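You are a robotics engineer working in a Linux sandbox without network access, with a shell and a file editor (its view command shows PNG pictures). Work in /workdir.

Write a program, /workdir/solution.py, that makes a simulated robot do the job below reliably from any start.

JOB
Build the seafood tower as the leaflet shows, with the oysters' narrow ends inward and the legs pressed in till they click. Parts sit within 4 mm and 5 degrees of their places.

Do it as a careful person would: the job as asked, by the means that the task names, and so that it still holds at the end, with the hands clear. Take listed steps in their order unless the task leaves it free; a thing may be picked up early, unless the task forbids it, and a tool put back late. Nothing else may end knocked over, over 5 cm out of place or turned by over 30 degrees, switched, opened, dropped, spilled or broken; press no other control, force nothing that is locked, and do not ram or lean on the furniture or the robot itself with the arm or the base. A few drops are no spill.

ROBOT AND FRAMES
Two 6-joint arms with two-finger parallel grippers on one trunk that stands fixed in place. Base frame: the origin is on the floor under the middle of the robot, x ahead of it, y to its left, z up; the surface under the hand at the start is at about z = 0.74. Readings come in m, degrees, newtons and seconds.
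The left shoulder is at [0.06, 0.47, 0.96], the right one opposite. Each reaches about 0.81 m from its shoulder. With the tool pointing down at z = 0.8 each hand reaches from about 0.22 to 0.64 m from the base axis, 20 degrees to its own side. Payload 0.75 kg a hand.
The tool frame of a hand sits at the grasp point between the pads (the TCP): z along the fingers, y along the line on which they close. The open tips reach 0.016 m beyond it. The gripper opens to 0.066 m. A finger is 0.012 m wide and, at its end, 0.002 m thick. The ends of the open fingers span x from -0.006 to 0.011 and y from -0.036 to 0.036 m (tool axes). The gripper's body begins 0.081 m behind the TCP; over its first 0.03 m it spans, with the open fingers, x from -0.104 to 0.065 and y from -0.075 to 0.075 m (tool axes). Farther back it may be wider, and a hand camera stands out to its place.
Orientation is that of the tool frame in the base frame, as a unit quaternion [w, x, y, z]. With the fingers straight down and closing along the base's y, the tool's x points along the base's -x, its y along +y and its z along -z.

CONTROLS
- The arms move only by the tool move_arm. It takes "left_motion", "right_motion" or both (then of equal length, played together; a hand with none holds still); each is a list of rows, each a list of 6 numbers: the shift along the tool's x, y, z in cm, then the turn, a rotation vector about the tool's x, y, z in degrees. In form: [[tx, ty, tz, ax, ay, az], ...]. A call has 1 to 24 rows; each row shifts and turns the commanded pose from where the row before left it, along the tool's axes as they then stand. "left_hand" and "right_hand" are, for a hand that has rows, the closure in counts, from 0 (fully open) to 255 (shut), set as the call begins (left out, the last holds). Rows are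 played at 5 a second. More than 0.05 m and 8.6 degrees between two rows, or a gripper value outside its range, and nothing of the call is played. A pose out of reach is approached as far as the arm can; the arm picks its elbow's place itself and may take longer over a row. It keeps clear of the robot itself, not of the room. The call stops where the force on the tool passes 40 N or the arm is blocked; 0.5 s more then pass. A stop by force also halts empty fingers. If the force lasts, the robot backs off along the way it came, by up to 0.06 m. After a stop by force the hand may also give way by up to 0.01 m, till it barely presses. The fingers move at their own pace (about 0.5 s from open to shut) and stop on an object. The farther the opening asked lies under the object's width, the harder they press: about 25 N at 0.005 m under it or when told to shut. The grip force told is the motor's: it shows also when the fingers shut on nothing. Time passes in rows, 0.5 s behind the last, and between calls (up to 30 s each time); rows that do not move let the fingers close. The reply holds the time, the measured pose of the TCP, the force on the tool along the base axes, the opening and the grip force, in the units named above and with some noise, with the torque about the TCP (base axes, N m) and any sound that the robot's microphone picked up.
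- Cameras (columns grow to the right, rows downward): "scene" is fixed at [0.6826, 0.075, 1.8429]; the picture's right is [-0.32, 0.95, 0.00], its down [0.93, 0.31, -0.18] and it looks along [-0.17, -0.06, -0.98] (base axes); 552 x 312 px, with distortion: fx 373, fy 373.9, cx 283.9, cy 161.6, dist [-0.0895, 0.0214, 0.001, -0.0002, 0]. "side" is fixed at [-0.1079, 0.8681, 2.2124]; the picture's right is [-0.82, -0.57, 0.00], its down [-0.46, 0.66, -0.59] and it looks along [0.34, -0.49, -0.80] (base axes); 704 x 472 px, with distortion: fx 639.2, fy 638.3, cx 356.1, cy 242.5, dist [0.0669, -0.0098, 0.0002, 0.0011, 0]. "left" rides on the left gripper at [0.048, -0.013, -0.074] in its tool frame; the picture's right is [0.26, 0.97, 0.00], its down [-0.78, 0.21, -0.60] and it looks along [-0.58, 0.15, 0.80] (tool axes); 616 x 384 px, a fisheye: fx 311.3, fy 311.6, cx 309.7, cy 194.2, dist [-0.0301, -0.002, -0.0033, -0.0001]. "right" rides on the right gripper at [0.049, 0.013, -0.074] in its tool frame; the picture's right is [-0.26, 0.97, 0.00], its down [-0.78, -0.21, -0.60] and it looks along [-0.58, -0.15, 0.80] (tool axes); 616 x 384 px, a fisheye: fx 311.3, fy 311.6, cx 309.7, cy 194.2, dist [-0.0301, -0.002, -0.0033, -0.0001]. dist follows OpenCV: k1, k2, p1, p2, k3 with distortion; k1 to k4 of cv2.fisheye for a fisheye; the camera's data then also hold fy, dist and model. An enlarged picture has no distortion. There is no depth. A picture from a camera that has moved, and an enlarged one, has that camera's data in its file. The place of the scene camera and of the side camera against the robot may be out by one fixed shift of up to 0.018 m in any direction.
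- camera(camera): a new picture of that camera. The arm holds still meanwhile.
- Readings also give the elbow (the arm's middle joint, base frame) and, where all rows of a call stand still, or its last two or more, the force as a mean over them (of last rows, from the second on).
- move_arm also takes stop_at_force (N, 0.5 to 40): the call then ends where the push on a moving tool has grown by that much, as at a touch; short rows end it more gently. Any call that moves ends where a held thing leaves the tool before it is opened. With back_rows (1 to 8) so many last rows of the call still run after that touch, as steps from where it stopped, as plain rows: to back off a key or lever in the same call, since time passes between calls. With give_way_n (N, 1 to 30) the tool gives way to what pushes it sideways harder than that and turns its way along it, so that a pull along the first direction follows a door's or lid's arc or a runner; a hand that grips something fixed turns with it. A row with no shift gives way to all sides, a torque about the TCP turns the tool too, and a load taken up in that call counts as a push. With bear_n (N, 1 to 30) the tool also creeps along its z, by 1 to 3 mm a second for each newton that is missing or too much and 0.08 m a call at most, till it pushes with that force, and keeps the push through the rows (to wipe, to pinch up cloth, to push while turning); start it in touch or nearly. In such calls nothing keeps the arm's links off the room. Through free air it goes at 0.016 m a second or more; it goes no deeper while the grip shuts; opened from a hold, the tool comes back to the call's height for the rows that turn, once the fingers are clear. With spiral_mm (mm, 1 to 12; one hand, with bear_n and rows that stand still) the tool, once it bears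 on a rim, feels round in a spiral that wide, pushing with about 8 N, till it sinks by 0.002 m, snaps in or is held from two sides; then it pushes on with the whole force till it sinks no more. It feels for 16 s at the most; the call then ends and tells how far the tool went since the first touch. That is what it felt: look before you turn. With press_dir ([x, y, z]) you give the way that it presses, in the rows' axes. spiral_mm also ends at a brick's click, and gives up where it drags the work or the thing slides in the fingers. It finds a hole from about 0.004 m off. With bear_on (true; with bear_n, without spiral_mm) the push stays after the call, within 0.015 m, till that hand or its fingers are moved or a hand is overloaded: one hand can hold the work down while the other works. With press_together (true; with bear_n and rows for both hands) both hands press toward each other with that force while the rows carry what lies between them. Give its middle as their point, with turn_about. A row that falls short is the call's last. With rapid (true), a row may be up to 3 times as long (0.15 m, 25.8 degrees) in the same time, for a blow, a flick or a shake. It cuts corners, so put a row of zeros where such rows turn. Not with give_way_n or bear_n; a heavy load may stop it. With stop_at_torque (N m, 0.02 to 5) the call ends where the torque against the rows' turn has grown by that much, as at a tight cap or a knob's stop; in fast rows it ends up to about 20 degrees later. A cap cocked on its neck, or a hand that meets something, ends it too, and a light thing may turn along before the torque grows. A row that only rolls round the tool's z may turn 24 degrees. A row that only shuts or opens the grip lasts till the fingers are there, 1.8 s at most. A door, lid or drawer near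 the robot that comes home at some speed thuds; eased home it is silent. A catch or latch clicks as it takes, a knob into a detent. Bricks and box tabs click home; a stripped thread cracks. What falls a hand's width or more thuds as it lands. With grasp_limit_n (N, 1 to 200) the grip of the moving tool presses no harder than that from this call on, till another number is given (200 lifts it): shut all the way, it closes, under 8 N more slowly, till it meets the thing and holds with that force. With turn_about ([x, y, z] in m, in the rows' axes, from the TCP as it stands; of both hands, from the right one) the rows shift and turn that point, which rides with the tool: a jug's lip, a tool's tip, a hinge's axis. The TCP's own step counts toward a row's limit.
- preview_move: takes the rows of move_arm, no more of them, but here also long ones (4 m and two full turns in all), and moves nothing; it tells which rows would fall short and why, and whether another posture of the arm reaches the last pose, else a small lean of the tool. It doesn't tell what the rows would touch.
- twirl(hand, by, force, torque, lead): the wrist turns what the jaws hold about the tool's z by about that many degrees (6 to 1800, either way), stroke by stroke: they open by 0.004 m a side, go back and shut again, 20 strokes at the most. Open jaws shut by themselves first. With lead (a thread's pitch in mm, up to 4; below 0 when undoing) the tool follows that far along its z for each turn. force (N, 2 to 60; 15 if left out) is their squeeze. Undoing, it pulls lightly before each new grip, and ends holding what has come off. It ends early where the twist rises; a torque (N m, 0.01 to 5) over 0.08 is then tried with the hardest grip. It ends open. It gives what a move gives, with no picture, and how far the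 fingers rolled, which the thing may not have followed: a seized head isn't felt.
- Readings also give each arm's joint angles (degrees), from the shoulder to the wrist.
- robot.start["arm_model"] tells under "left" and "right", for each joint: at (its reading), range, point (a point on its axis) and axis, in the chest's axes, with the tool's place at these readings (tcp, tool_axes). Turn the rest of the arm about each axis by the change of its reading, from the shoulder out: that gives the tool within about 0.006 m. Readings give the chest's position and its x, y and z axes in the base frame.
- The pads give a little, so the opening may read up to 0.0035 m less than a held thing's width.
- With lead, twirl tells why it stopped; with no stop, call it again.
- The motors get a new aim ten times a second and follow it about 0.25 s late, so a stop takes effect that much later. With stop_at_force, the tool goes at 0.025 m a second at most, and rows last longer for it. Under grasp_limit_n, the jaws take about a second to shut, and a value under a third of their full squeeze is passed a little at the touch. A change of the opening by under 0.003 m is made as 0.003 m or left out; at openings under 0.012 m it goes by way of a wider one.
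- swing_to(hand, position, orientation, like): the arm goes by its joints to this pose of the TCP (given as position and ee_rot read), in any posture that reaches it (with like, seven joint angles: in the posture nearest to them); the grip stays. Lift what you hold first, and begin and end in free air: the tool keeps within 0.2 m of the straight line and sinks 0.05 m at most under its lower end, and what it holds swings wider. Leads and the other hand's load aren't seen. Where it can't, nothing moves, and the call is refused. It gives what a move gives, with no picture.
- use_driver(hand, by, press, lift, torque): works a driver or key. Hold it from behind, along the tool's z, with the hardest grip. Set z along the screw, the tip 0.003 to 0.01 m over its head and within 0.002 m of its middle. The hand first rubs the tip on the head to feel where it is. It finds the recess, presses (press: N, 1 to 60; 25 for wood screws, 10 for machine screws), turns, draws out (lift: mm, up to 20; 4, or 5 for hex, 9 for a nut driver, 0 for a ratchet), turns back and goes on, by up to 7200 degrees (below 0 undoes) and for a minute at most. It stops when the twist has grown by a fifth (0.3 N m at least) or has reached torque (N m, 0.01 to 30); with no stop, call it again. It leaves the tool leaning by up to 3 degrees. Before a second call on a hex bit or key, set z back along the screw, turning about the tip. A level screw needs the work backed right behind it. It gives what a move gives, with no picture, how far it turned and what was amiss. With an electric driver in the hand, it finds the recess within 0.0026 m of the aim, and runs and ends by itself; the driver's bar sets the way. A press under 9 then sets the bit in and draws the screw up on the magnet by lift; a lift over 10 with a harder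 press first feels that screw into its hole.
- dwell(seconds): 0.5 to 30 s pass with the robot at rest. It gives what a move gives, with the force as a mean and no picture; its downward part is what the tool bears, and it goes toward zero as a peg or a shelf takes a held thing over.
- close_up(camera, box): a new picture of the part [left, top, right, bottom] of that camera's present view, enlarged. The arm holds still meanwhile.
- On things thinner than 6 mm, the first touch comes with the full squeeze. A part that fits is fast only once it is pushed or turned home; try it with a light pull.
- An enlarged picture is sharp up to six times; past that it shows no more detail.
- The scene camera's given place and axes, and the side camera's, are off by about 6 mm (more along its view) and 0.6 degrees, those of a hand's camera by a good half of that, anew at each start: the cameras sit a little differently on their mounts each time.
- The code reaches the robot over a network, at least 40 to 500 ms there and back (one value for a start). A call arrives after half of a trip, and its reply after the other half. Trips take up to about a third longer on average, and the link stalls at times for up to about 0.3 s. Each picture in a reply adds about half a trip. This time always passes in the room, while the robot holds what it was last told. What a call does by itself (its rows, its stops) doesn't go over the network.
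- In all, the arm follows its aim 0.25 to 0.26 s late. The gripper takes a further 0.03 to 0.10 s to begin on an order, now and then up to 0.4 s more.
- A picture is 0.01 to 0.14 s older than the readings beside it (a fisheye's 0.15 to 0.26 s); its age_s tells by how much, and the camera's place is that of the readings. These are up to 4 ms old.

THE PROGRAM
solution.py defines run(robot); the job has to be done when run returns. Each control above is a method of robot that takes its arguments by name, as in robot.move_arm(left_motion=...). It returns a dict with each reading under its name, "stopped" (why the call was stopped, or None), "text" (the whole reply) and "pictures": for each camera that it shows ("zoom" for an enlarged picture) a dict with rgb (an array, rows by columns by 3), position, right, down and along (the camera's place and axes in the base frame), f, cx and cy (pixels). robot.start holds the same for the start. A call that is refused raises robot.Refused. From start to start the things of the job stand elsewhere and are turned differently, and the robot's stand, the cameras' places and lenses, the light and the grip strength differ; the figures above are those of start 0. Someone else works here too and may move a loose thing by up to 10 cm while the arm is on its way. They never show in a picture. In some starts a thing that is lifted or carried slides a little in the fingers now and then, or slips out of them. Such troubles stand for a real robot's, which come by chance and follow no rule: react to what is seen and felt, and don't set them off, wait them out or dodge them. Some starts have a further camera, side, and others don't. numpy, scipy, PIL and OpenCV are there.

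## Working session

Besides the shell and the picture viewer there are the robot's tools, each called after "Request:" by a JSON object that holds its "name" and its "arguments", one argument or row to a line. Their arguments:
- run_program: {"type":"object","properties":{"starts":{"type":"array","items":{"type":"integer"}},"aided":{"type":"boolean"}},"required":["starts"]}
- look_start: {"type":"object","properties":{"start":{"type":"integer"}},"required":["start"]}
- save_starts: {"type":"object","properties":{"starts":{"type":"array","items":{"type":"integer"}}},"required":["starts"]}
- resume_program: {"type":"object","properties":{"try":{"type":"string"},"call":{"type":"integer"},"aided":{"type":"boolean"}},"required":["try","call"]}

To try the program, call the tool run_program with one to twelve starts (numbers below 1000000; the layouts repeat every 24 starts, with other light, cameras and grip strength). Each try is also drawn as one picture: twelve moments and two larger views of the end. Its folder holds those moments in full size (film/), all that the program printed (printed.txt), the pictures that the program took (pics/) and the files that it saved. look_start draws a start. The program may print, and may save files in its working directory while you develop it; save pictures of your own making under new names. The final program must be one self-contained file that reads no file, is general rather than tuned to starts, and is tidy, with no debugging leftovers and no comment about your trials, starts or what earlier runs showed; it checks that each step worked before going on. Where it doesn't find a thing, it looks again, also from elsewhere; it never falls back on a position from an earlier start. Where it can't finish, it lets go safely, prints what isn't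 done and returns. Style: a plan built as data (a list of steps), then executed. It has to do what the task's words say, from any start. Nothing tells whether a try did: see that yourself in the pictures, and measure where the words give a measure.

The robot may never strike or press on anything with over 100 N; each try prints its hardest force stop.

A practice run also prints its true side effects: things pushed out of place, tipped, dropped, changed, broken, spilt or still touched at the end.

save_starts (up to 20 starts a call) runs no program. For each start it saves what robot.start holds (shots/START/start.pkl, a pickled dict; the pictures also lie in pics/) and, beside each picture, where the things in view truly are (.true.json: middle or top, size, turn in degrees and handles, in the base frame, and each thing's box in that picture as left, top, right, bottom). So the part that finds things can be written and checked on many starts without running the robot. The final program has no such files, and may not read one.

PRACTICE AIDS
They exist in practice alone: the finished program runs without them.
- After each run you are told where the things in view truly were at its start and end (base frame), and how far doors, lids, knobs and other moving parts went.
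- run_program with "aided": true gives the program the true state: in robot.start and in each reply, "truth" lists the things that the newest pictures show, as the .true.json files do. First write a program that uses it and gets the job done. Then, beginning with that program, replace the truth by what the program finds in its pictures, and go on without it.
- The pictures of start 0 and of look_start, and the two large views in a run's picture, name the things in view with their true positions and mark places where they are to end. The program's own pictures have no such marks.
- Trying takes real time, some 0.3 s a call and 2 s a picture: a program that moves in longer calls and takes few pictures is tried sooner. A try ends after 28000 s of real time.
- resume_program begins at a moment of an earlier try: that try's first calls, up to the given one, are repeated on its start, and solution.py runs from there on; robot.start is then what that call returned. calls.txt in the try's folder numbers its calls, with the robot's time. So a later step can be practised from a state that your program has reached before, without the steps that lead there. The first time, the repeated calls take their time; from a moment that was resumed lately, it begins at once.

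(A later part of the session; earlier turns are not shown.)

```bash
cd /workdir/dev; cat src/p7_job.py
```

```text
# ---------------------------------------------------------------- the job

# What is allowed of a shift, a turn and a tilt.
TOLERANCE = np.array([4 * MM, 5 * DEG, 6.5 * DEG])
PIN_FORCES = (8, 15, 21, 26, 30, 33)
# Aims to try in turn for a peg that won't go in: mm toward the camera and across.
DITHER = [(0, 0), (0, 0), (2.5, 0), (-2.5, 0), (0, 2.5), (0, -2.5), (4, 0), (-4, 0)]


class Job(Scene):
    """The skills that the plan's steps call on."""

    def __init__(self, robot, plan):
        parts = [step.kind for step in plan if step.kind]
        super().__init__(robot, {kind: parts.count(kind) for kind in sorted(set(parts), key=lambda kind: -kind.radius)})
        self.plan, self.passed = plan, set()
        self.tries, self.drags = dict.fromkeys(plan, 0), dict.fromkeys(plan, 0)
        self.taken, self.botched = ({step: [] for step in plan} for _ in range(2))

    def undone(self):
        done = self.passed | {thing.step for thing in self.things}
        return [step for step in self.plan if step not in done]

    def work(self):
        """Takes the first step that is not done, again and again. A check may find earlier ones undone."""
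        self.get_ready()
        while self.undone():
            step = self.undone()[0]
            self.tries[step] += 1
            if self.tries[step] > 20:
                raise Trouble(f"gave up on: {step}")
            try:
                self.mind_hands(step)
                getattr(self, step.skill)(step)
            except Trouble as trouble:
                print(f"{step}: {trouble}")
                note("TROUBLE", trouble)  # dev
                self.tries[step] += 7 * isinstance(trouble, Missing)
                self.caution += 8 * MM * isinstance(trouble, Cramped)
            checkpoint(self, step)  # dev

    def mind_hands(self, step):
        """Notes what the hands still hold after a mishap, and looks for what they have lost."""
        for arm in self.arms:
            thing = self.load_of(arm)
            if thing:
                arm.hear(self.robot.dwell(seconds=1))
                if thing.slipped:
                    self.botched[step] += self.taken[step][-1:]
                    thing.put(thing.frame, None)
                    arm.grip(OPENING / 2)
                    self.lose(arm, thing)

    def finish(self):
        """Puts back what a hand still holds, and takes the hands clear."""
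        for arm in sorted(self.arms, key=lambda arm: arm.parked) if self.platter else []:
            thing = self.load_of(arm)
            try:
                if thing and not thing.slipped:
                    self.set_down(thing, self.bring(thing, self.planner(thing, [thing.taken_from]), final=False)[0])
                self.park(arm)
            except Trouble as trouble:
                print(f"the {arm.hand} hand could not be cleared: {trouble}")

    # ------------------------------------------------------------ taking and putting

    def choose(self, kind):
        """A loose thing of a kind: one that is in a hand, else the nearest that gives the least trouble."""
        if all(thing.step for thing in self.of_kind(kind)):
            self.examined = []
            self.survey([kind])
        loose = [thing for thing in self.of_kind(kind) if not thing.step]
        if not loose:
            self.refuted, self.lenience = [], self.lenience + 0.07
            raise Missing(f"no {kind.name} is to be found")
        return min(loose, key=lambda thing: apart(thing.frame, self.platter.frame) + thing.upset + 2 * thing.balky - 9 * thing.held)

    def planner(self, thing, goals, step=None):
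        room = self.room(thing)
        return Planner(self.arms, room, thing.kind, goals, self.rests(room, thing),
                       self.taken.get(step, []), self.botched.get(step, []))

    def pick(self, thing, step, arm, grasp, width, opening):
        """Takes a thing up. Fingers that stay too wide apart may have caught a tray's rim as well."""
        self.taken[step].append((arm, grasp))
        kind, expected = thing.kind, thing.frame
        back, view = flat(0, 0, -APPROACH), None
        if kind is not LEG and not thing.upset:
            self.travel(arm, expected @ grasp @ back, opening)
            view = arm.look()
        looked_again = self.recheck(arm, thing, view) is not view
        tool = thing.frame @ grasp
        if apart(thing.frame, expected) > 14 * MM or turn_between(thing.frame, expected) > 8 * DEG or not arm.reaches(tool):
            raise Trouble(f"the {kind.name} has moved")
        if kind is LEG:
            self.travel(arm, raised(tool, 0.095), opening)
            arm.go(raised(tool, 0.02))
        else:
            if looked_again:
                self.travel(arm, tool @ back, opening)
            arm.settle(tool @ flat(0, 0, -0.024), 3 * MM, 2)
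        round_it = self.reach_round(arm, tool, width)
        if round_it:
            arm.clasp(kind.force)
        note("gap", arm.gap / MM)  # dev
        excess = 2.5 if thing.upset else 1.5 if len(self.botched[step]) < 3 else 8
        if not (round_it and 0.4 * width < arm.gap < width + excess * MM):
            self.botched[step].append((arm, grasp))
            arm.release(opening)
            self.back_off(arm)
            raise Trouble(f"the fingers did not get round the {kind.name} alone")
        thing.taken_from, thing.gripped, thing.attempts = levelled(thing.frame), arm.gap, 0
        thing.put(thing.frame, arm)
        self.refuted, self.lenience = [], 0.0
        arm.go(raised(arm.frame, 0.028), step=0.012)

    def reach_round(self, arm, tool, width):
        """Takes the open fingers down to a grasp, or as far as a rim or the ice lets them, if need be less wide open.
        Tells whether that is far enough."""
        arm.creep(tool @ flat(0, 0, -0.009))
        for narrowed in (False, True):
            arm.settle(tool, 1.8 * MM, 3)
            height = arm.frame[2, 3] - tool[2, 3]
            note("pick", np.linalg.norm((arm.frame - tool)[:3, 3]) / MM, (arm.frame - tool)[:3, 3] / MM, arm.force[2])  # dev
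            if arm.force[2] > TOUCH:
                arm.go(raised(tool, height + 1 * MM), trust=0)
            if height < 4 * MM or narrowed or arm.gap < width + 9 * MM:
                return height < 8 * MM and apart(arm.frame, tool) < 5 * MM
            arm.grip(width + 5 * MM)

    def drag(self, thing, step, planner):
        """Draws a thing that is hemmed in into the open, under the fingertips. Tells whether there was need.
        It is a last resort on ice, for a mussel, which may roll over, and once it has not helped."""
        reluctance = 1 + self.drags[step] + 2 * bool(thing.carrier or thing.kind.proper is MUSSEL)
        way = planner.way_to_drag(thing.frame, DRAG_COST * reluctance, self.is_level)
        if way is None:
            return False
        self.drags[step] += 1
        (arm, tool, shift), expected = way, thing.frame
        self.recheck(arm, thing)
        if apart(thing.frame, expected) > 14 * MM:
            raise Trouble(f"the {thing.kind.name} has moved")
        tool = shifted(tool, (thing.frame - expected)[:3, 3] * [1, 1, 0])
        self.travel(arm, tool @ flat(0, 0, -APPROACH), DRAG_GAP)
        arm.settle(raised(tool, 6 * MM), 2 * MM, 3)
        arm.follow([arm.joints(raised(tool, -2 * MM))], trust=0, push=1)
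        touching = arm.frame
        note("touching", (arm.frame - tool)[:3, 3] / MM, arm.force)  # dev
        arm.follow(arm.joints(arm.route(shifted(touching, shift), step=6 * MM)), trust=0, push=2)
        note("dragged", (arm.frame - shifted(tool, shift))[:3, 3] / MM, arm.force)  # dev
        thing.put(shifted(thing.frame, (arm.frame - touching)[:3, 3] * [1, 1, 0]), thing.carrier)
        self.back_off(arm)
        arm.grip(OPENING)
        self.recheck(arm, thing)
        return True

    def topple(self, thing, step, planner):
        """Pushes an oyster off its flank, in two tries out of three. Tells whether it did."""
        way = planner.way_to_topple(thing.frame) if thing.kind in OYSTERS_TIPPED and self.tries[step] % 3 else None
        if way is None:
            return False
        arm, tool, shift = way
        self.travel(arm, tool @ flat(0, 0, -APPROACH), DRAG_GAP)
        arm.settle(tool, 2 * MM, 3)
        arm.go(shifted(tool, shift), step=6 * MM)
        note("toppled", (arm.frame - shifted(tool, shift))[:3, 3] / MM, arm.force)  # dev
        self.back_off(arm)
        arm.grip(OPENING)
        self.lose(arm, thing)
        return True

    def bring(self, thing, planner, final=True):
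        """Carries a thing over the best place for it. Gives its pose there, as this hand sees it, and whether
        that is a goal. A thing that doesn't show in the hand is only taken to a resting place."""
        arm, view = thing.carrier, None
        for _ in range(5):
            target, at_goal = planner.stop_for(arm, thing.local, final)
            hover = raised(target @ inverse(thing.local), 0.02 + thing.kind.depth)
            if thing.kind is LEG:
                hover = shifted(hover, 0.022 * hover[:3, 1] + 0.02 * unit(hover[:3, 0] * [1, 1, 0]))
            hover = arm.within_reach(hover)
            if view and apart(hover, arm.frame) < 0.015 and turn_between(hover, arm.frame) < 10 * DEG:
                base = self.floor_under(target)
                if base and thing.kind is not DISH:
                    target = self.sight(view, base) @ inverse(base.frame) @ target
                return target, at_goal
            self.travel(arm, hover)
            view = arm.look()
            if not self.feel(view, thing):
                arm.go(raised(arm.frame, 0.04))
                view = arm.look()
                final &= self.feel(view, thing)
        raise Trouble(f"the {thing.kind.name} does not stay put in the hand")

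    def lower(self, thing, target):
        """Brings a held thing straight down on a pose. Gives how far above it the thing was stopped."""
        arm, depth = thing.carrier, thing.kind.depth
        tool = aim = target @ inverse(thing.local)
        arm.creep(raised(tool, depth + 11 * MM))
        for _ in range(3):
            arm.settle(raised(aim, depth + (4 * MM if depth else 6 * MM)), 1.5 * MM, 3, (1, 1, 0.3))
            arm.go(raised(aim, depth - (3 * MM if depth else 1 * MM)), trust=0)
            note("place", 0.0, (arm.frame - tool)[:3, 3] / MM, arm.force[2])  # dev
            miss = (arm.frame - tool)[:3, 3]
            caught = thing.kind is POT and miss[2] > 1.2 * MM
            if depth or (np.hypot(*miss[:2]) < 2 * MM and not caught):
                break
            aim = shifted(aim, -0.5 * np.clip(miss, -3 * MM, 3 * MM) * [1, 1, 0])
        height, stalls = arm.frame[2, 3] - tool[2, 3], 0
        while depth and height > 0.5 * MM and stalls < 2:
            arm.follow([arm.joints(raised(tool, max(height - 5 * MM, -2 * MM)))], trust=0, push=2.5 * stalls + 1)
            stalls = stalls + 1 if arm.frame[2, 3] - tool[2, 3] > height - 1.2 * MM else 0
            height = arm.frame[2, 3] - tool[2, 3]
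            note("down", (arm.frame - tool)[:3, 3] / MM, arm.force[2])  # dev
        if depth:
            arm.follow([arm.joints(raised(tool, height - 0.5 * MM))], trust=0)
        return height

    def let_go(self, thing, frame):
        arm = thing.carrier
        thing.put(frame, self.floor_under(frame))
        for other in self.things:
            other.located = False
        arm.release(OPENING if thing.kind.depth else arm.gap + RELEASE_PLAY + 2 * MM)

    def back_off(self, arm):
        arm.go(arm.frame @ flat(0, 0, -0.03), arm.frame @ flat(0, 0, -APPROACH))

    def set_down(self, thing, target):
        arm = thing.carrier
        self.lower(thing, target)
        self.let_go(thing, flat(*thing.frame[:2, 3], target[2, 3], yaw_of(thing.frame)))
        self.back_off(arm)

    def fetch(self, step):
        """Takes a thing for a step one hop on its way. Gives it, with its pose at the goal once it hangs over that."""
        thing, base = self.choose(step.kind), self.of_kind(step.base)[0]
        goals = [base.frame @ step.place @ flat(0, 0, 0, turn) for turn in step.kind.turns]
        planner = self.planner(thing, goals, step)
        if not thing.held:
            if self.drag(thing, step, planner):
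                return thing, None
            self.pick(thing, step, *planner.way_to_move(thing.frame))
            self.feel(thing.carrier.look(), thing)
        target, at_goal = self.bring(thing, planner)
        if not at_goal:
            self.set_down(thing, target)
            return thing, None
        if thing.kind.depth:
            toward, across = np.array(DITHER[(self.tries[step] - 1) % len(DITHER)]) * MM
            target = shifted(target, toward * unit(thing.carrier.frame[:3, 0] * [1, 1, 0]) + across * thing.carrier.frame[:3, 1])
        return thing, target

    def turn_over(self, thing, step):
        """Turns a thing that lies wrong the right way up over the table, and looks how it has come to lie."""
        planner = self.planner(thing, [], step)
        places = self.turning_places(planner.room, thing)
        if not thing.held:
            if self.topple(thing, step, planner) or self.drag(thing, step, planner):
                return
            self.pick(thing, step, *planner.righting(*planner.ways_to_take(thing.frame), places)[0])
        arm = thing.carrier
        release = planner.righting([0], [(arm, inverse(thing.local), arm.gap, OPENING)], places)[1]
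        self.travel(arm, raised(release, 0.02))
        arm.settle(release, 3 * MM, 2)
        arm.grip(OPENING)
        thing.put(flat(*thing.frame[:2, 3], TABLE), None)
        arm.go(raised(arm.frame, 0.04))
        self.lose(arm, thing)

    def misplacement(self, frame, step):
        """How far a pose on the step's base is off its place, as a part of what is allowed."""
        error = inverse(step.place) @ frame
        turn = abs(wrap(yaw_of(error), step.kind.period)) if step.kind.period else 0
        note("result", step.kind.name[:2], error[:3, 3] / MM, turn_of(error[:3, :3]) / DEG)  # dev
        return max([np.linalg.norm(error[:2, 3]), turn, tilt_of(error)] / TOLERANCE)

    def in_place(self, thing, step, passed=False):
        """Whether a thing lies well within what is allowed. The margin shrinks from try to try, and is smaller
        for a thing that has passed before."""
        layings = len(self.taken[step]) - len(self.botched[step])
        allowed = max(0.64 + 0.02 * layings, 0.05 * self.tries[step], 0.77 * passed)
        return thing.carrier is self.of_kind(step.base)[0] and self.misplacement(thing.local, step) < allowed

    def verify(self, thing, step, arm=None):
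        """Counts a step as done if a view from near by shows its thing in place: the view of the hand
        that has just let go of it, or a new one."""
        base, passed, thing.step = self.of_kind(step.base)[0], thing.step is step, None
        arm, view = arm or self.nearest_arm(thing.frame), arm and arm.look()
        view = self.recheck(arm, thing, view)
        thing.put(base.frame @ inverse(self.sight(view, base)) @ thing.frame, base)
        if thing.kind is MUSSEL and self.in_place(thing, step, passed):
            self.note_roll(arm, thing)
        if self.in_place(thing, step, passed):
            thing.step = step

    # ------------------------------------------------------------ the steps

    def lay(self, step):
        """Lays a thing on its bed."""
        thing = self.choose(step.kind)
        thing.attempts += 1
        if thing.balky and not thing.held:
            self.lose(self.nearest_arm(thing.frame), thing, doubted=[thing.frame])
        elif thing.upset or thing.balky:
            self.turn_over(thing, step)
        elif self.in_place(thing, step):
            self.verify(thing, step)
        else:
            thing, target = self.fetch(step)
            if target is not None:
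                arm = thing.carrier
                self.set_down(thing, target)
                self.verify(thing, step, arm)

    def plug(self, step):
        """Stands a leg in its socket and presses it in till it clicks."""
        leg, seat = self.choose(LEG), self.platter.frame @ step.place
        if leg.held or apart(leg.frame, seat) > 8 * MM:
            leg, seat = self.fetch(step)
            if seat is None:
                return
            self.insert(leg, levelled(seat))
        firm_presses = 0
        for _ in range(4):
            if not any("snap" in arm.sounds or "click" in arm.sounds for arm in self.arms) and firm_presses < 2:
                firm_presses += self.press(leg)
            else:
                leg.put(self.platter.frame @ step.place, self.platter)
                leg.step = step
                return
        raise Trouble("the leg did not click")

    def insert(self, leg, seat):
        """A leg that is stopped well above the socket's rim has slid down in the fingers by that much."""
        arm = leg.carrier
        for each in self.arms:
            each.sounds = ""
        height = self.lower(leg, seat)
        if not -3 * MM < height < 14.5 * MM or apart(leg.frame, seat) > 7 * MM:
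            slide = max(height - LEG.depth - 2 * MM, 0)
            leg.local = leg.local @ pose(-slide * UP)
            arm.go(raised(arm.frame, 0.035 - height + slide), step=0.012)
            raise Trouble("the leg did not go into its socket")
        self.let_go(leg, raised(seat, 2 * MM))

    def press(self, leg):
        """The leg would slide through a grip on its rod, so the fingers take its pin and bear on its shoulder.
        Tells whether it bore the full force."""
        def on_shoulder(frame, rotation):
            return pose(carry(frame, LEG_SHOULDER) - rotation @ [(3 - 7 * rotation[2, 0]) * MM, 0, 16 * MM], rotation)

        grasps, strain, _ = grasps_of(LEG)
        tools, room = np.array([on_shoulder(leg.frame, grasp[:3, :3]) for grasp in grasps]), self.room(leg)
        costs = np.array([awkwardness(arm, room, tools, OPENING / 2) + strain / 2 + 3 * turn_between(tools, arm.frame)
                          + 20 * arm.parked for arm in self.arms])
        if np.isinf(costs.min()):
            raise Trouble("the leg's top is out of reach")
        hand, choice = divmod(costs.argmin(), len(tools))
        arm, rotation = self.arms[hand], tools[choice, :3, :3]
        note("presser", arm.hand, round(np.arcsin(rotation[2, 0]) / DEG), costs.min())  # dev
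        self.travel(arm, raised(tools[choice], 25 * MM), OPENING / 2)
        view = arm.look()
        upright_leg = self.sight(view, self.platter) @ leg.local
        fit = self.measure(view, leg, WOBBLY, guess=upright_leg)
        top = on_shoulder(fit.frame if fit.good(0.3, 15) else upright_leg, rotation)
        arm.creep(raised(top, 10 * MM))
        arm.settle(raised(top, 3 * MM), 1.5 * MM, 3)
        arm.clasp()
        if arm.gap < 4 * MM and not fit.good(0.3, 15):
            self.lose(arm, leg)
            raise Trouble("the leg does not stand in its socket")
        tool, force = on_shoulder(upright_leg, rotation), 0
        note("pin", arm.gap / MM, (arm.frame - tool)[:3, 3] / MM)  # dev
        if 4 * MM < arm.gap < 10 * MM:
            for force in PIN_FORCES:
                height = arm.frame[2, 3] - tool[2, 3]
                arm.follow([arm.joints(raised(tool, height - 1 * MM))], trust=0, push=force)
                note("press", force, (arm.frame - tool)[:3, 3] / MM, arm.force[2])  # dev
                if arm.sounds or height < -9 * MM or arm.force[2] > 33:
                    break
            force = arm.force[2]
            arm.follow([arm.joints(raised(tool, arm.frame[2, 3] - tool[2, 3]))], trust=0)
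            note("off", (arm.frame - tool)[:3, 3] / MM, arm.force[2])  # dev
        arm.grip(OPENING / 2)
        return force > 28

    def mount(self, step):
        """Sets the dish's eyes over the legs' pins."""
        if not self.choose(DISH).held:
            self.locate(self.nearest_arm(self.choose(DISH).frame), self.platter)
        dish, target = self.fetch(step)
        if target is None:
            return
        arm = dish.carrier
        self.lower(dish, target)
        if not (self.feel(arm.look(), dish) and self.seated(dish.frame, target)):
            arm.go(raised(arm.frame, 0.025), step=0.012)
            raise Trouble("the dish did not come down over the pins")
        self.let_go(dish, dish.frame)
        self.back_off(arm)
        view = self.recheck(arm, dish, arm.look())
        if self.seated(self.measure(view, dish, LYING).frame, target):
            dish.put(levelled(dish.frame), self.platter)
            dish.step = step

    def seated(self, frame, target):
        heights = carry(inverse(target) @ frame, oval(0, 0, 0, 103, count=3))[:, 2]
        note("seated", heights / MM, (inverse(target) @ frame)[:3, 3] / MM)  # dev
        return np.ptp(heights) < 6 * MM and heights.mean() < 6 * MM

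    def check(self, step):
        """Looks whether all that lies on a base is still in place: from above, then from near by if in doubt."""
        base = self.of_kind(step.base)[0]
        doubtful = [thing for thing in self.things if thing.step and thing.step.skill == "lay" and thing.carrier is base]
        arm = next((arm for arm in self.arms if not arm.parked), self.nearest_arm(base.frame))
        for spin in (0, 90 * SIDE[arm.hand]):
            if doubtful:
                view = self.locate(arm, base, spin)
                for thing in list(doubtful):
                    fit = self.measure(view, thing, LYING)
                    if fit.shown > 0.7 and fit.good(0.55) and self.misplacement(inverse(base.frame) @ fit.frame, thing.step) < 0.75:
                        doubtful.remove(thing)
        for thing in doubtful:
            self.verify(thing, thing.step)
        if all(thing.step for thing in doubtful):
            self.passed.add(step)


# ---------------------------------------------------------------- the plan

class Step:
    """A skill, used on the platter or the dish: to put a part at a place (mm, degrees) on it, or to check it."""

    def __init__(self, skill, base, kind=None, at=(0, 0, 0), turn=0):
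        self.skill, self.base, self.kind, self.turn = skill, base, kind, turn
        self.place = flat(0, 0, 0, turn * DEG) @ pose(np.array(at) * MM)

    def __str__(self):
        what = f"{self.kind.name} at {self.turn} degrees" if self.kind else "the parts"
        return f"{self.skill} {what} on the {self.base.name}"


PLAN = [
    Step("lay", PLATTER, POT, (0, 0, 20)),
    *[Step("lay", PLATTER, OYSTER, (95, 0, 20), turn) for turn in (330, 270, 30, 210, 90, 150)],
    Step("check", PLATTER),
    *[Step("lay", PLATTER, LEMON, (112, 0, 20), turn) for turn in (60, 300, 180)],
    Step("check", PLATTER),
    *[Step("plug", PLATTER, LEG, (103, 0, 18), turn) for turn in (0, 120, 240)],
    Step("check", PLATTER),
    Step("mount", PLATTER, DISH, (0, 0, 131)),
    *[Step("lay", DISH, PRAWN, (53.2, 1.5, 10.5), turn) for turn in (0, 240, 120)],
    Step("check", DISH),
    *[Step("lay", DISH, MUSSEL, (51, 0, 10.5), turn) for turn in (300, 60, 180)],
    Step("check", DISH),
]


def run(robot):
    job = Job(robot, PLAN)
    try:
        job.work()
    except (Trouble, robot.Refused) as trouble:
        print(f"stopping: {trouble}")
    job.finish()
    for step in job.undone():
        print(f"not done: {step}")
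```

```bash
cd /workdir/dev; cat src/p6_job.py
```

```text
# ---------------------------------------------------------------- the scene

class Thing:
    """A part, with its pose on whatever carries it: another part, a hand, or (None) the table."""

    def __init__(self, kind, frame, carrier=None):
        self.kind, self.step = kind, None
        self.taken_from, self.gripped, self.located, self.attempts = frame, 0.0, False, 0
        self.put(frame, carrier)

    def put(self, frame, carrier):
        self.carrier, self.local = carrier, inverse(carrier.frame) @ frame if carrier else frame

    @property
    def frame(self):
        return self.carrier.frame @ self.local if self.carrier else self.local

    @property
    def held(self):
        return isinstance(self.carrier, Arm)

    @property
    def upset(self):
        return self.kind is not self.kind.proper

    @property
    def balky(self):
        return self.attempts > 4

    @property
    def slipped(self):
        return self.carrier.gap < 0.55 * self.gripped

    def bodies(self):
        return [carry(self.frame, body) for body in self.kind.solids]


# Likely errors of a pose: mm along and degrees about its axes.
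ROUGH = (20, 20, 20, 5, 5, 5)
FOUND = (6, 6, 2.5, 1.5, 1.5, 10)
LYING = (6, 6, 2.5, 1, 1, 10)
TIPPED = (6, 6, 3, 8, 8, 10)
ROLLED = (4, 4, 3, 20, 2, 3)
STANDING = (3, 3, 2, 0.5, 0.5, 1)
UPRIGHT = (8, 8, 0.7, 0.01, 0.01, 0.01)
WOBBLY = (0.5, 0.5, 1.5, 3, 3, 0.01)
HELD = (3, 3, 3, 5, 5, 5)
HELD_ROD = (1.5, 1.5, 2, 4, 4, 0.01)
BED_HEIGHT = {PLATTER: 20 * MM, DISH: 10.5 * MM}
BED_RADIUS = {PLATTER: 141 * MM, DISH: 84 * MM}
TRAY, TALLEST = TABLE + 3 * MM, 0.15
STAND_FRONT, STAND_TOP, TRUNK_FRONT = 0.197, 0.785, 0.142
LEANS_OF_FALLEN = [pose(rotation=spin(axis)) for axis in unit(oval(0, 0, 0, 1, count=8)) * 28 * DEG]
AROUND = oval(0, 0, 0, 10, count=6)
# Points to look at, ahead of the platter and to the hand's side, and the spin of the hand for each.
SWEEP = [[(-0.06, 0.32, 0), (0.1, 0.32, 0)], [(0, 0.42, 70), (0.2, 0.3, -45)], [(-0.1, 0.24, -60), (0.1, 0.24, -90)],
         [(0.18, 0.42, 20), (-0.1, 0.42, 30)], [(0, 0.05, 0), (0, 0.3, 120)], [(0.05, 0.55, 0)]]


class Scene:
    """Knows what stands where, takes the hands about among it, and looks."""

    def __init__(self, robot, counts):
        self.robot, self.counts = robot, counts
        self.arms = [Arm(robot, hand) for hand in ("right", "left")]
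        self.things, self.platter, self.surveyed = [], None, False
        self.bare, self.stocked = np.zeros((2, *MAP_SHAPE), np.uint8)
        self.caution, self.lenience = 0.0, 0.0
        self.examined, self.refuted = [], []

    def of_kind(self, kind):
        return [thing for thing in self.things if thing.kind.proper is kind]

    def load_of(self, arm):
        return next((thing for thing in self.things if thing.carrier is arm), None)

    def lacking(self):
        return [kind for kind, count in self.counts.items() if len(self.of_kind(kind)) < count]

    def nearest_arm(self, frame):
        return min(self.arms, key=lambda arm: np.linalg.norm(frame[:3, 3] - SHOULDER[arm.hand]) + bool(self.load_of(arm)))

    def room(self, without=None):
        """The room, between the robot's stand and the leaning leaflet. Till the survey ends, all may be tall."""
        x, y = self.platter.frame[:2, 3]
        groups = [thing.bodies() for thing in self.things if thing is not without and not thing.held]
        slab = np.array([(0, -1, 0), (2, -1, 0), (2, 0, 0), (0, 0, 0)])
        groups.append([slab + [x + 0.23 + 0.018 * i, y + 0.2, TABLE + 0.05 * (i + 1)] for i in range(6)])
        over_stand = pose((0.25, 0, 0.78), downward(0))
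        margin = self.caution + max(0.25 - forward(arm.hand, arm.joints(over_stand))[0, 3] for arm in self.arms)
        groups.append([slab * [-1, 2, 1] + [STAND_FRONT + margin, 1, STAND_TOP + self.caution]])
        if not self.surveyed:
            groups.append([slab * 3 + [-1, 1, TABLE + TALLEST]])
        return Room(groups, TRUNK_FRONT + margin)

    def floors(self):
        """What a part may lie on, the highest first, with the height of each."""
        dishes = sorted(self.of_kind(DISH) + [self.platter], key=lambda dish: -dish.frame[2, 3])
        return [(dish, dish.frame[2, 3] + BED_HEIGHT[dish.kind]) for dish in dishes if not dish.held] + [(None, TRAY)]

    def floor_under(self, frame):
        return next(floor for floor, height in self.floors() if floor is None or (
            apart(floor.frame, frame) < BED_RADIUS[floor.kind] and frame[2, 3] > height - 12 * MM))

    def open_spots(self, area, room, thing):
        """Points of an area of the table at which a thing has room, and how much there is to spare at each."""
        spare = cv2.distanceTransform(area * (room.tight < TABLE + MM), cv2.DIST_L2, 5)[::3, ::3] * CELL - thing.kind.radius
        rows, columns = np.nonzero(spare > 5 * MM)
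        return np.c_[np.c_[columns, rows] * 3 * CELL + MAP_CORNER, np.full(len(rows), TABLE)], spare[rows, columns]

    def is_level(self, *frames):
        """Whether these poses lie all on the bare table or all on a tray."""
        cells = cells_of(np.array(frames)[:, :3, 3])
        return not np.ptp(closed(self.bare, 30 * MM)[cells[:, 1], cells[:, 0]])

    def rests(self, room, thing):
        """Where a thing can wait for another grasp: at its own place, or on bare table that suits both arms."""
        spots, spare = self.open_spots(closed(self.bare, 4 * MM), room, thing)
        reach = np.max([np.linalg.norm(spots - shoulder, axis=1) for shoulder in SHOULDER.values()], 0)
        own = thing.taken_from if thing.held else thing.frame
        chosen = [own[:3, 3]] * bool(thing.kind.depth or not len(spots) or self.floor_under(own) is None)
        if not thing.kind.depth:
            chosen = spaced([*chosen, *spots[np.argsort(reach + 6 * np.maximum(18 * MM - spare, 0))]], 7)
        return [pose(spot, rot_z(yaw)) for spot in chosen for yaw in (ROUND[::4] if thing.kind in (POT, LEMON) else ROUND)]

    def turning_places(self, room, thing):
        """Where a thing may topple freely: on the emptied parts of the trays, while there are such."""
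        spots, spare = self.open_spots(self.stocked, room, thing)
        spots = spots[np.argsort(-spare)][:(spare > 25 * MM).sum()] + (TRAY - TABLE) * UP
        chosen = [spot for side in (1, -1) for spot in spaced(spots[side * spots[:, 1] > 0], 4)]
        return [pose(spot, rot_z(yaw)) for spot in chosen for yaw in ROUND]

    # ------------------------------------------------------------ moving

    def travel(self, arm, tool, gap=None):
        """Takes a hand to a pose, once the other hand is out of the way."""
        for other in self.arms:
            if other is not arm:
                self.park(other)
        self.cross(arm, arm.within_reach(tool), gap)

    def park(self, arm):
        if not arm.parked:
            self.cross(arm, pose((0.33, 0.44 * SIDE[arm.hand], 0.99 + 0.03 * bool(self.load_of(arm))), downward(0)))
            arm.parked = True

    def cross(self, arm, tool, gap=None):
        """Goes up, across and down, as low as is safe even if a morsel swivels in the fingers."""
        room, start, load = self.room(), arm.frame, self.load_of(arm)
        points = hand_points(round(max(arm.gap, gap or 0), 3))
        if load:
            swivels = [0] if load.kind.depth else [0, -50 * DEG, 50 * DEG]
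            points = np.vstack([points] + [carry(load.local, body) @ rot_y(swivel)
                                           for body in load.kind.solids for swivel in swivels])
        for clearance in (25 * MM, 8 * MM):
            for height in np.arange(min(start[2, 3], tool[2, 3]), 1.2, 0.01):
                over = [arm.within_limits(raised(end, max(height - end[2, 3], 0))) for end in (start, tool)]
                across = np.array([over[0]] + arm.route(*over, start=over[0], step=0.015))
                if arm.reaches(across[1:]).all() and room.clearances(across, points)[3].min() > clearance:
                    corners = [over[0]] * bool(height > start[2, 3]) + [over[1]] * bool(height > tool[2, 3])
                    arm.go(*corners, tool)
                    if gap and abs(gap - arm.gap) > 2 * MM:
                        arm.grip(gap)
                    return
        raise Trouble(f"no free way for the {arm.hand} hand")

    # ------------------------------------------------------------ looking

    def look_at(self, arm, point, distance, spin=0, lean=0, tip=20, unhidden=False):
        """Looks at a point from the free pose that comes nearest to the given spin and lean of the hand, if asked
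        with nothing in the line of sight. The hand is tipped so that the camera looks more nearly straight down."""
        aim = unit(np.array([-0.4, 0.1 * SIDE[arm.hand], 0.9]))
        heading, room = bearing(arm.hand, point), self.room()
        line = arm.mount[:3, 3] + np.arange(0, distance - 0.035, 0.008)[:, None] * aim
        options = [(s, t) for s in range(-165, 166, 15) for t in range(-30, 51, 5)]
        options.sort(key=lambda option: abs(option[0] - spin) + 2.5 * abs(option[1] - lean))
        for extra, strict in [(0, True)] * unhidden + [(extra, False) for extra in (0, 0.05, 0.1, 0.2)]:
            for s, t in options:
                rotation = downward(heading, t * DEG) @ rot_z(s * DEG) @ rot_y(tip * DEG)
                tool = pose(point - rotation @ (aim * (distance + extra) + arm.mount[:3, 3]), rotation)
                if (arm.reaches(tool) and room.clearances(tool, hand_points(OPENING)).min() > 15 * MM
                        and not (strict and min(room.clearances(shifted(tool, side), line)[3] for side in AROUND) < 0)):
                    self.travel(arm, tool)
                    return arm.look()
        raise Trouble("no place to look from")

    def measure(self, view, thing, slack, reach=6 * MM, guess=None, hidden=(), outline=None):
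        """Fits a thing to a view, leaving out what may stand in front of it."""
        guess, outline = thing.frame if guess is None else guess, outline or thing.kind.outline
        level = guess[2, 3] + outline[0].points[0, 2] + 12 * MM
        hidden = [*hidden] + [body for other in self.things if other is not thing
                              for body in other.bodies() if body[:, 2].max() > level]
        hidden += [carry(guess, DISH.solids[1])] * (thing.kind is DISH)
        if thing.kind is LEG and slack in (FOUND, LYING, TIPPED):
            slack = UPRIGHT
        fit = Fit([view.without(hidden)], outline, guess, slack, reach, inverse(thing.local)[:3, 3] * thing.held)
        note_fit(view, hidden, thing.kind, guess, slack, reach, fit)  # dev
        return fit

    def find_platter(self, views):
        """The platter's pose in the view that shows it best, or None."""
        fits = [Fit([view], PLATTER.outline, guess, ROUGH, 12 * MM) for view in views
                for _, guess in search(view, PLATTER.face, np.array([0.45, 0, TABLE]), 0.45,
                                       np.arange(-60, 60, 4) * DEG, PLATTER.grain, 2)]
        best = max(fits, key=lambda fit: fit.matched * fit.share)
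        return best.frame if best.good(0.4, 80) else None

    def likenesses(self, view, kind, centre, half, count):
        """Where things round centre look like a kind: score, pose, floor, and the view without other kinds.
        What near looks have refuted twice is left out."""
        others = [body for thing in self.things if thing.kind is not kind or thing.step
                  for body in thing.bodies() if np.ptp(body[:, 0]) < 0.1]
        yaws = np.arange(-kind.period / 2, kind.period / 2, 6 * DEG) if kind.period else [0.0]
        for floor, height in self.floors()[0 if self.surveyed and not kind.depth else -1:]:
            middle = np.array([*(centre if floor is None else floor.frame[:3, 3])[:2], height])
            if np.abs(middle - centre)[:2].max() < half + 0.1:
                free = view.without([body for body in others if body[:, 2].max() > height])
                for score, guess in search(free, kind.face, middle, half if floor is None else 0.15, yaws, kind.grain, count):
                    on_floor = kind is DISH or self.floor_under(raised(guess, 0.02 * (floor is None))) is floor
                    refutals = sum(form is kind and apart(frame, guess) < 15 * MM for form, frame in self.refuted)
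                    if score > 0.25 and on_floor and refutals < 2:
                        yield score, guess, floor, free

    def spot(self, view, kind, centre, half):
        """Notes the loose things of a kind that show round centre, the clearest first, and forgets those
        that are plainly gone."""
        candidates = []
        for _, guess, floor, free in self.likenesses(view, kind, centre, half, 14):
            fit = Fit([free], kind.outline, guess, UPRIGHT if kind is LEG else FOUND, 2.5 * kind.grain + 2 * MM)
            candidates.append((fit.matched * fit.share, flat(*fit.frame[:2, 3], guess[2, 3], yaw_of(fit.frame)), floor, free))
        seen = []
        for _, frame, floor, free in sorted(candidates, key=lambda candidate: -candidate[0]):
            known = [thing for thing in self.of_kind(kind) if apart(thing.frame, frame) < 25 * MM]
            thing = known[0] if known else Thing(kind, frame, floor)
            if thing.step or thing.upset or thing in seen:
                continue
            fit = self.measure(free, thing, FOUND, 3 * MM, frame, [body for other in seen for body in other.bodies()])
            if view.is_over(frame) and fit.shown > (0.55 if floor else 0.75) and fit.good(kind.sure - 0.15 * bool(floor)):
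                thing.put(levelled(fit.frame), floor)
                seen.append(thing)
                self.things += [thing] * (not known)
        for thing in self.of_kind(kind):
            if self.surveyed and not (thing in seen or thing.step or thing.upset or thing.held) and view.is_over(thing.frame):
                fit = self.measure(view, thing, FOUND)
                if fit.shown > 0.9 and fit.share < 0.3:
                    note("gone", kind.name, thing.frame[:3, 3] / MM)  # dev
                    self.things.remove(thing)

    def resembling(self, view, kind, centre, half, least, shunned=()):
        """What lies in the open and looks like a part that is not known yet, however it may lie, the likeliest first."""
        room, edge = self.room(), MAP_CORNER[0] + CELL * np.argmax(self.bare.sum(0) > self.bare.sum(0).max() / 2)
        shunned = [*shunned] + [thing.frame for thing in self.of_kind(kind)]
        found = [(score, Thing(form, guess, floor), free) for form in kind.forms
                 for score, guess, floor, free in self.likenesses(view, form, centre, half, 4)
                 if score > least and guess[0, 3] > edge + 3 * MM and room.clearances(guess, [0.04 * UP])[0] > 0
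                 and all(apart(guess, frame) > 15 * MM for frame in shunned)]
        return sorted(found, key=lambda likeness: -likeness[0])

    def match(self, view, thing, score):
        """Gives a thing that a search has scored the pose near its own that fits a view best. Tells how good
        the likeness is. A shell's flank fits poorly at best: an oyster's is ragged, and a mussel's meat tells more."""
        slack, tilts = (TIPPED, LEANS_OF_FALLEN) if thing.kind.crisp else (FOUND, [])
        fit = max((self.measure(view, thing, slack, reach * MM, thing.frame @ flat(0, 0, 0, turn * DEG))
                   for turn in (0, -8, 8, 180) for reach in (2, 4)), key=lambda fit: fit.matched)
        if not fit.good(0.7):
            fit = max([fit] + [self.measure(view, thing, slack, 6 * MM, raised(thing.frame, 5 * MM) @ tilt) for tilt in tilts],
                      key=lambda fit: fit.matched)
        thing.put(fit.frame if thing.kind.crisp else levelled(fit.frame), thing.carrier)
        note("  near", thing.kind.name, fit.share, fit.shown, tilt_of(thing.frame) / DEG)  # dev
        if thing.kind in MUSSELS_TIPPED and fit.good(0.5):
            meat = self.measure(view, thing, FOUND, 2 * MM, outline=thing.kind.outline[1:])
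            if meat.good(0.85, 22):
                return meat.share
        return score * fit.share * (fit.shown > 0.6) * (1.25 if thing.kind in OYSTERS_TIPPED else 1)

    def hunt(self, arm, view, kind, centre, half):
        """Takes a near look at what most resembles a lacking part in a view, if in doubt from other sides too,
        and notes it if it is that part."""
        for _, suspect, _ in self.resembling(view, kind, centre, half, 0.6 - self.lenience, self.examined)[:1]:
            note("hunt", suspect.kind.name, suspect.frame[:3, 3] / MM)  # dev
            self.examined.append(suspect.frame)
            verdicts = [(0, None)]
            for spin in (0, 80, -80):
                near = self.look_at(arm, raised(suspect.frame, 0.01)[:3, 3], 0.16, spin, unhidden=True)
                verdicts += [(self.match(free, thing, score) - 0.05 * bool(thing.carrier), thing)
                             for score, thing, free in self.resembling(near, kind, suspect.frame[:3, 3], 0.05, 0.45)[:10]]
                likeness, thing = max(verdicts, key=lambda verdict: verdict[0])
                note("verdict", thing and thing.kind.name, int(100 * likeness))  # dev
                if not 0.2 < likeness < 0.56:
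                    break
            self.things += [thing] * bool(likeness > 0.42 - self.lenience)

    def note_bare_table(self, view):
        """Marks where the table round the platter shows its own colour."""
        image, clear, points = view.on_plane(self.platter.frame[:3, 3], 0.32, CELL)
        blue = clear & is_colour(image, "counter")
        if blue.sum() > 500:
            red, yellow = tint(image)
            blue &= np.hypot(red - np.median(red[blue]), yellow - np.median(yellow[blue])) < 0.15
            cells = cells_of(points[blue])
            self.bare[cells[:, 1], cells[:, 0]] = True

    def calibrate(self, arm):
        """Learns an arm's errors from pictures of the platter out of different postures."""
        centre = self.platter.frame[:3, 3]
        toward = (SHOULDER[arm.hand] - centre) * [1, 1, 0]
        point = centre + unit(toward) * max(np.linalg.norm(toward) - 0.58, 0.02)
        views, sightings = [], []
        for spin, lean, distance in [(0, 0, 0.32), (-80, 0, 0.26), (-15, 30, 0.3), (80, 0, 0.26), (20, -20, 0.26),
                                     (-45, 10, 0.3), (45, 10, 0.3), (0, 10, 0.36)]:
            view = self.look_at(arm, point, distance, spin, lean, tip=0)
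            fit = Fit([view], PLATTER.outline, self.platter.frame, ROUGH, 10 * MM)
            if not fit.good(0.7, 100):
                guess = self.find_platter([view])
                if guess is None:
                    continue
                thirds = wrap(yaw_of(self.platter.frame) - yaw_of(guess)) / PLATTER.period
                if abs(thirds - round(thirds)) > 0.125:
                    continue
                fit = Fit([view], PLATTER.outline, guess @ flat(0, 0, 0, PLATTER.period * round(thirds)), ROUGH, 4 * MM)
            note_fit(view, [], PLATTER, self.platter.frame, ROUGH, 10 * MM, fit)  # dev
            if fit.good(0.55, 100):
                views.append(view)
                sightings.append((arm.reading, inverse(view.frame) @ fit.frame))
                self.note_bare_table(view.seen_at(self.platter.frame @ inverse(sightings[-1][1])))
                arm.calibrate(sightings, self.platter.frame)
                if len(views) >= 5 and arm.find_fingers(views):
                    arm.mount = arm.calibrate(sightings, self.platter.frame)
                    return
        raise Trouble(f"the {arm.hand} hand's camera does not show the platter well")

    def survey(self, kinds):
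        """Looks over the table till all parts of these kinds are found."""
        for arm, (x, y, spin) in [(arm, stop) for stops in SWEEP for arm in self.arms[::-1] for stop in stops]:
            wanted = [kind for kind in self.lacking() if kind in kinds]
            if not wanted:
                return
            point = self.platter.frame[:3, 3] + [x, y * SIDE[arm.hand], 0]
            view = self.look_at(arm, point, 0.33, spin * SIDE[arm.hand])
            for kind in wanted:
                self.spot(view, kind, point, 0.25)
                if self.surveyed and kind in self.lacking():
                    self.hunt(arm, view, kind, point, 0.25)
            note("survey", arm.hand, x, y, [kind.name for kind in self.lacking()])  # dev

    def get_ready(self):
        balances = {arm.hand: arm.balance for arm in self.arms}
        frame = self.find_platter([View(picture, balances.get(camera, white_balance(picture["rgb"])))
                                   for camera, picture in self.robot.start["pictures"].items()])
        if frame is None:
            raise Trouble("the platter is not to be seen")
        self.platter = Thing(PLATTER, flat(*frame[:2, 3], TABLE, yaw_of(frame)))
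        self.things.append(self.platter)
        for arm in self.arms:
            self.calibrate(arm)
        self.survey(self.lacking())
        self.surveyed = True
        loose = [thing.bodies() for thing in self.things if thing is not self.platter]
        self.stocked = closed(Room(loose, 0).tight > TABLE + MM, 45 * MM)

    def recheck(self, arm, thing, view=None):
        """Finds a thing anew from near by: in the given view if enough of it shows there, else from above.
        Gives the view. A slight tilt is taken for an error of sight."""
        reach = (12 if thing.kind is LEG else 4 if thing.upset else 8) * MM
        fit = view and self.measure(view, thing, LYING, reach)
        if not view or (fit.shown < 0.6 and not (fit.shown > 0.4 and fit.good(0.8))):
            top = carry(thing.frame, thing.kind.face[0].points.mean(0))
            view = self.look_at(arm, top, 0.14 if thing.kind is LEG else 0.16, unhidden=thing.kind is not LEG)
            fit = self.measure(view, thing, LYING, reach)
        if not fit.good(0.42 if thing.upset else 0.55, 12):
            self.refuted.append((thing.kind, thing.frame))
            self.lose(arm, thing, view)
            raise Trouble(f"the {thing.kind.name} was not where it had been")
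        tipped = self.measure(view, thing, TIPPED, 3 * MM, fit.frame)
        tilted = tilt_of(tipped.frame) > 4.5 * DEG and thing.kind.crisp
        thing.put(tipped.frame if tilted else levelled(fit.frame), thing.carrier)
        return view

    def note_roll(self, arm, thing):
        """Looks whether a thing is tilted about its long axis, which only shows from the side."""
        top = thing.kind.face[0].points[0, 2] * UP
        across = wrap(bearing(arm.hand, thing.frame[:3, 3]) - yaw_of(thing.frame) - 90 * DEG, np.pi)
        view = self.look_at(arm, carry(thing.frame, top), 0.15, across / DEG, tip=-10, unhidden=True)
        fit = self.measure(view, thing, ROLLED)
        roll = np.arcsin(fit.frame[2, 1])
        note("roll", roll / DEG, fit.share, fit.shown, unit(carry(inverse(thing.frame), view.frame[:3, 3])))  # dev
        if fit.good(0.7, 30) and abs(roll) > 9 * DEG:
            thing.put(levelled(thing.frame) @ pose(top, rot_x(roll)) @ pose(-top), thing.carrier)

    def lose(self, arm, thing, view=None, doubted=()):
        """Forgets a thing and looks for it: round the place where it was, then everywhere. Whatever only
        resembles it at a doubted place is passed over."""
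        floor, kind, views = self.floor_under(thing.frame), thing.kind.proper, []
        point = np.array([*thing.frame[:2, 3], floor.frame[2, 3] if floor else TABLE])
        self.things.remove(thing)
        self.examined = [*doubted]
        if view:
            self.spot(view, kind, point, 0.15)
        for spin in (0, 75, -75):
            if kind in self.lacking():
                views.append(self.look_at(arm, point, 0.27, spin, unhidden=True))
                self.spot(views[-1], kind, point, 0.2)
        for view in views * 2:
            if kind in self.lacking():
                self.hunt(arm, view, kind, point, 0.2)
        self.survey([kind])

    def locate(self, arm, base, spin=0):
        """Finds the platter or the dish anew from above, even if it has been moved. Gives the view."""
        for turn in (0, 70, -70):
            view = self.look_at(arm, base.frame[:3, 3], 0.3 if base is self.platter else 0.2, spin + turn)
            fit = self.measure(view, base, FOUND, 8 * MM)
            least = 60 if base is self.platter else 25
            if not fit.good(0.6, least):
                rim = base.kind.outline[len(base.kind.face):][:1]
                middle = search(view, rim, base.frame[:3, 3], 0.14, [0.0], base.kind.grain, 1)[0][1]
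                fit = max((self.measure(view, base, FOUND, 8 * MM, middle @ flat(0, 0, 0, yaw_of(base.frame) + yaw))
                           for yaw in np.arange(-56, 57, 7) * DEG), key=lambda fit: fit.matched)
            if fit.good(0.5, least):
                base.put(levelled(fit.frame), base.carrier)
                return view.seen_at(base.frame @ inverse(fit.frame) @ view.frame)
        raise Trouble(f"the {base.kind.name} is not to be found")

    def sight(self, view, base):
        """Where the platter or the dish is for the hand that took this view. If too little of it shows,
        or it has just been located, that is where it was."""
        fit = self.measure(view, base, STANDING, 6 * MM)
        if fit.good(0.33, 15):
            return fit.frame
        if fit.open < 40 or base.located:
            return base.frame
        self.locate(self.nearest_arm(base.frame), base)
        base.located = True
        raise Trouble(f"the {base.kind.name} did not show where it should")

    def feel(self, view, thing):
        """Learns how a thing sits in the hand. Tells whether it showed."""
        if thing.slipped:
            raise Trouble(f"the {thing.kind.name} has slipped out of the fingers")
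        slack, outline = (HELD_ROD, LEG_FOOT) if thing.kind is LEG else (HELD, None)
        fit = self.measure(view, thing, slack, 8 * MM, outline=outline)
        if fit.open < 18:
            return False
        if not fit.good(0.55, 10):
            twists = np.arange(-45, 46, 15) if thing.kind.period == 2 * np.pi else [0]
            pivots = np.arange(-60, 61, 8) if thing.kind is LEG else np.arange(-50, 51, 12.5)
            guesses = [raised(thing.carrier.frame @ pose(rotation=rot_y(pivot * DEG)) @ thing.local, -slid)
                       @ flat(0, 0, 0, twist * DEG) for slid in (0, 7 * MM) for pivot in pivots for twist in twists]
            other = max((self.measure(view, thing, slack, 6 * MM, guess, outline=outline) for guess in guesses),
                        key=lambda fit: fit.matched)
            fit = other if other.matched > 1.25 * fit.matched and other.good(0.55, 18) else fit
        if fit.good(0.4, 10):
            note("held", (inverse(thing.frame) @ fit.frame)[:3, 3] / MM, turn_of((inverse(thing.frame) @ fit.frame)[:3, :3]) / DEG)  # dev
            thing.put(fit.frame, thing.carrier)
        return fit.good(0.4, 10)
```

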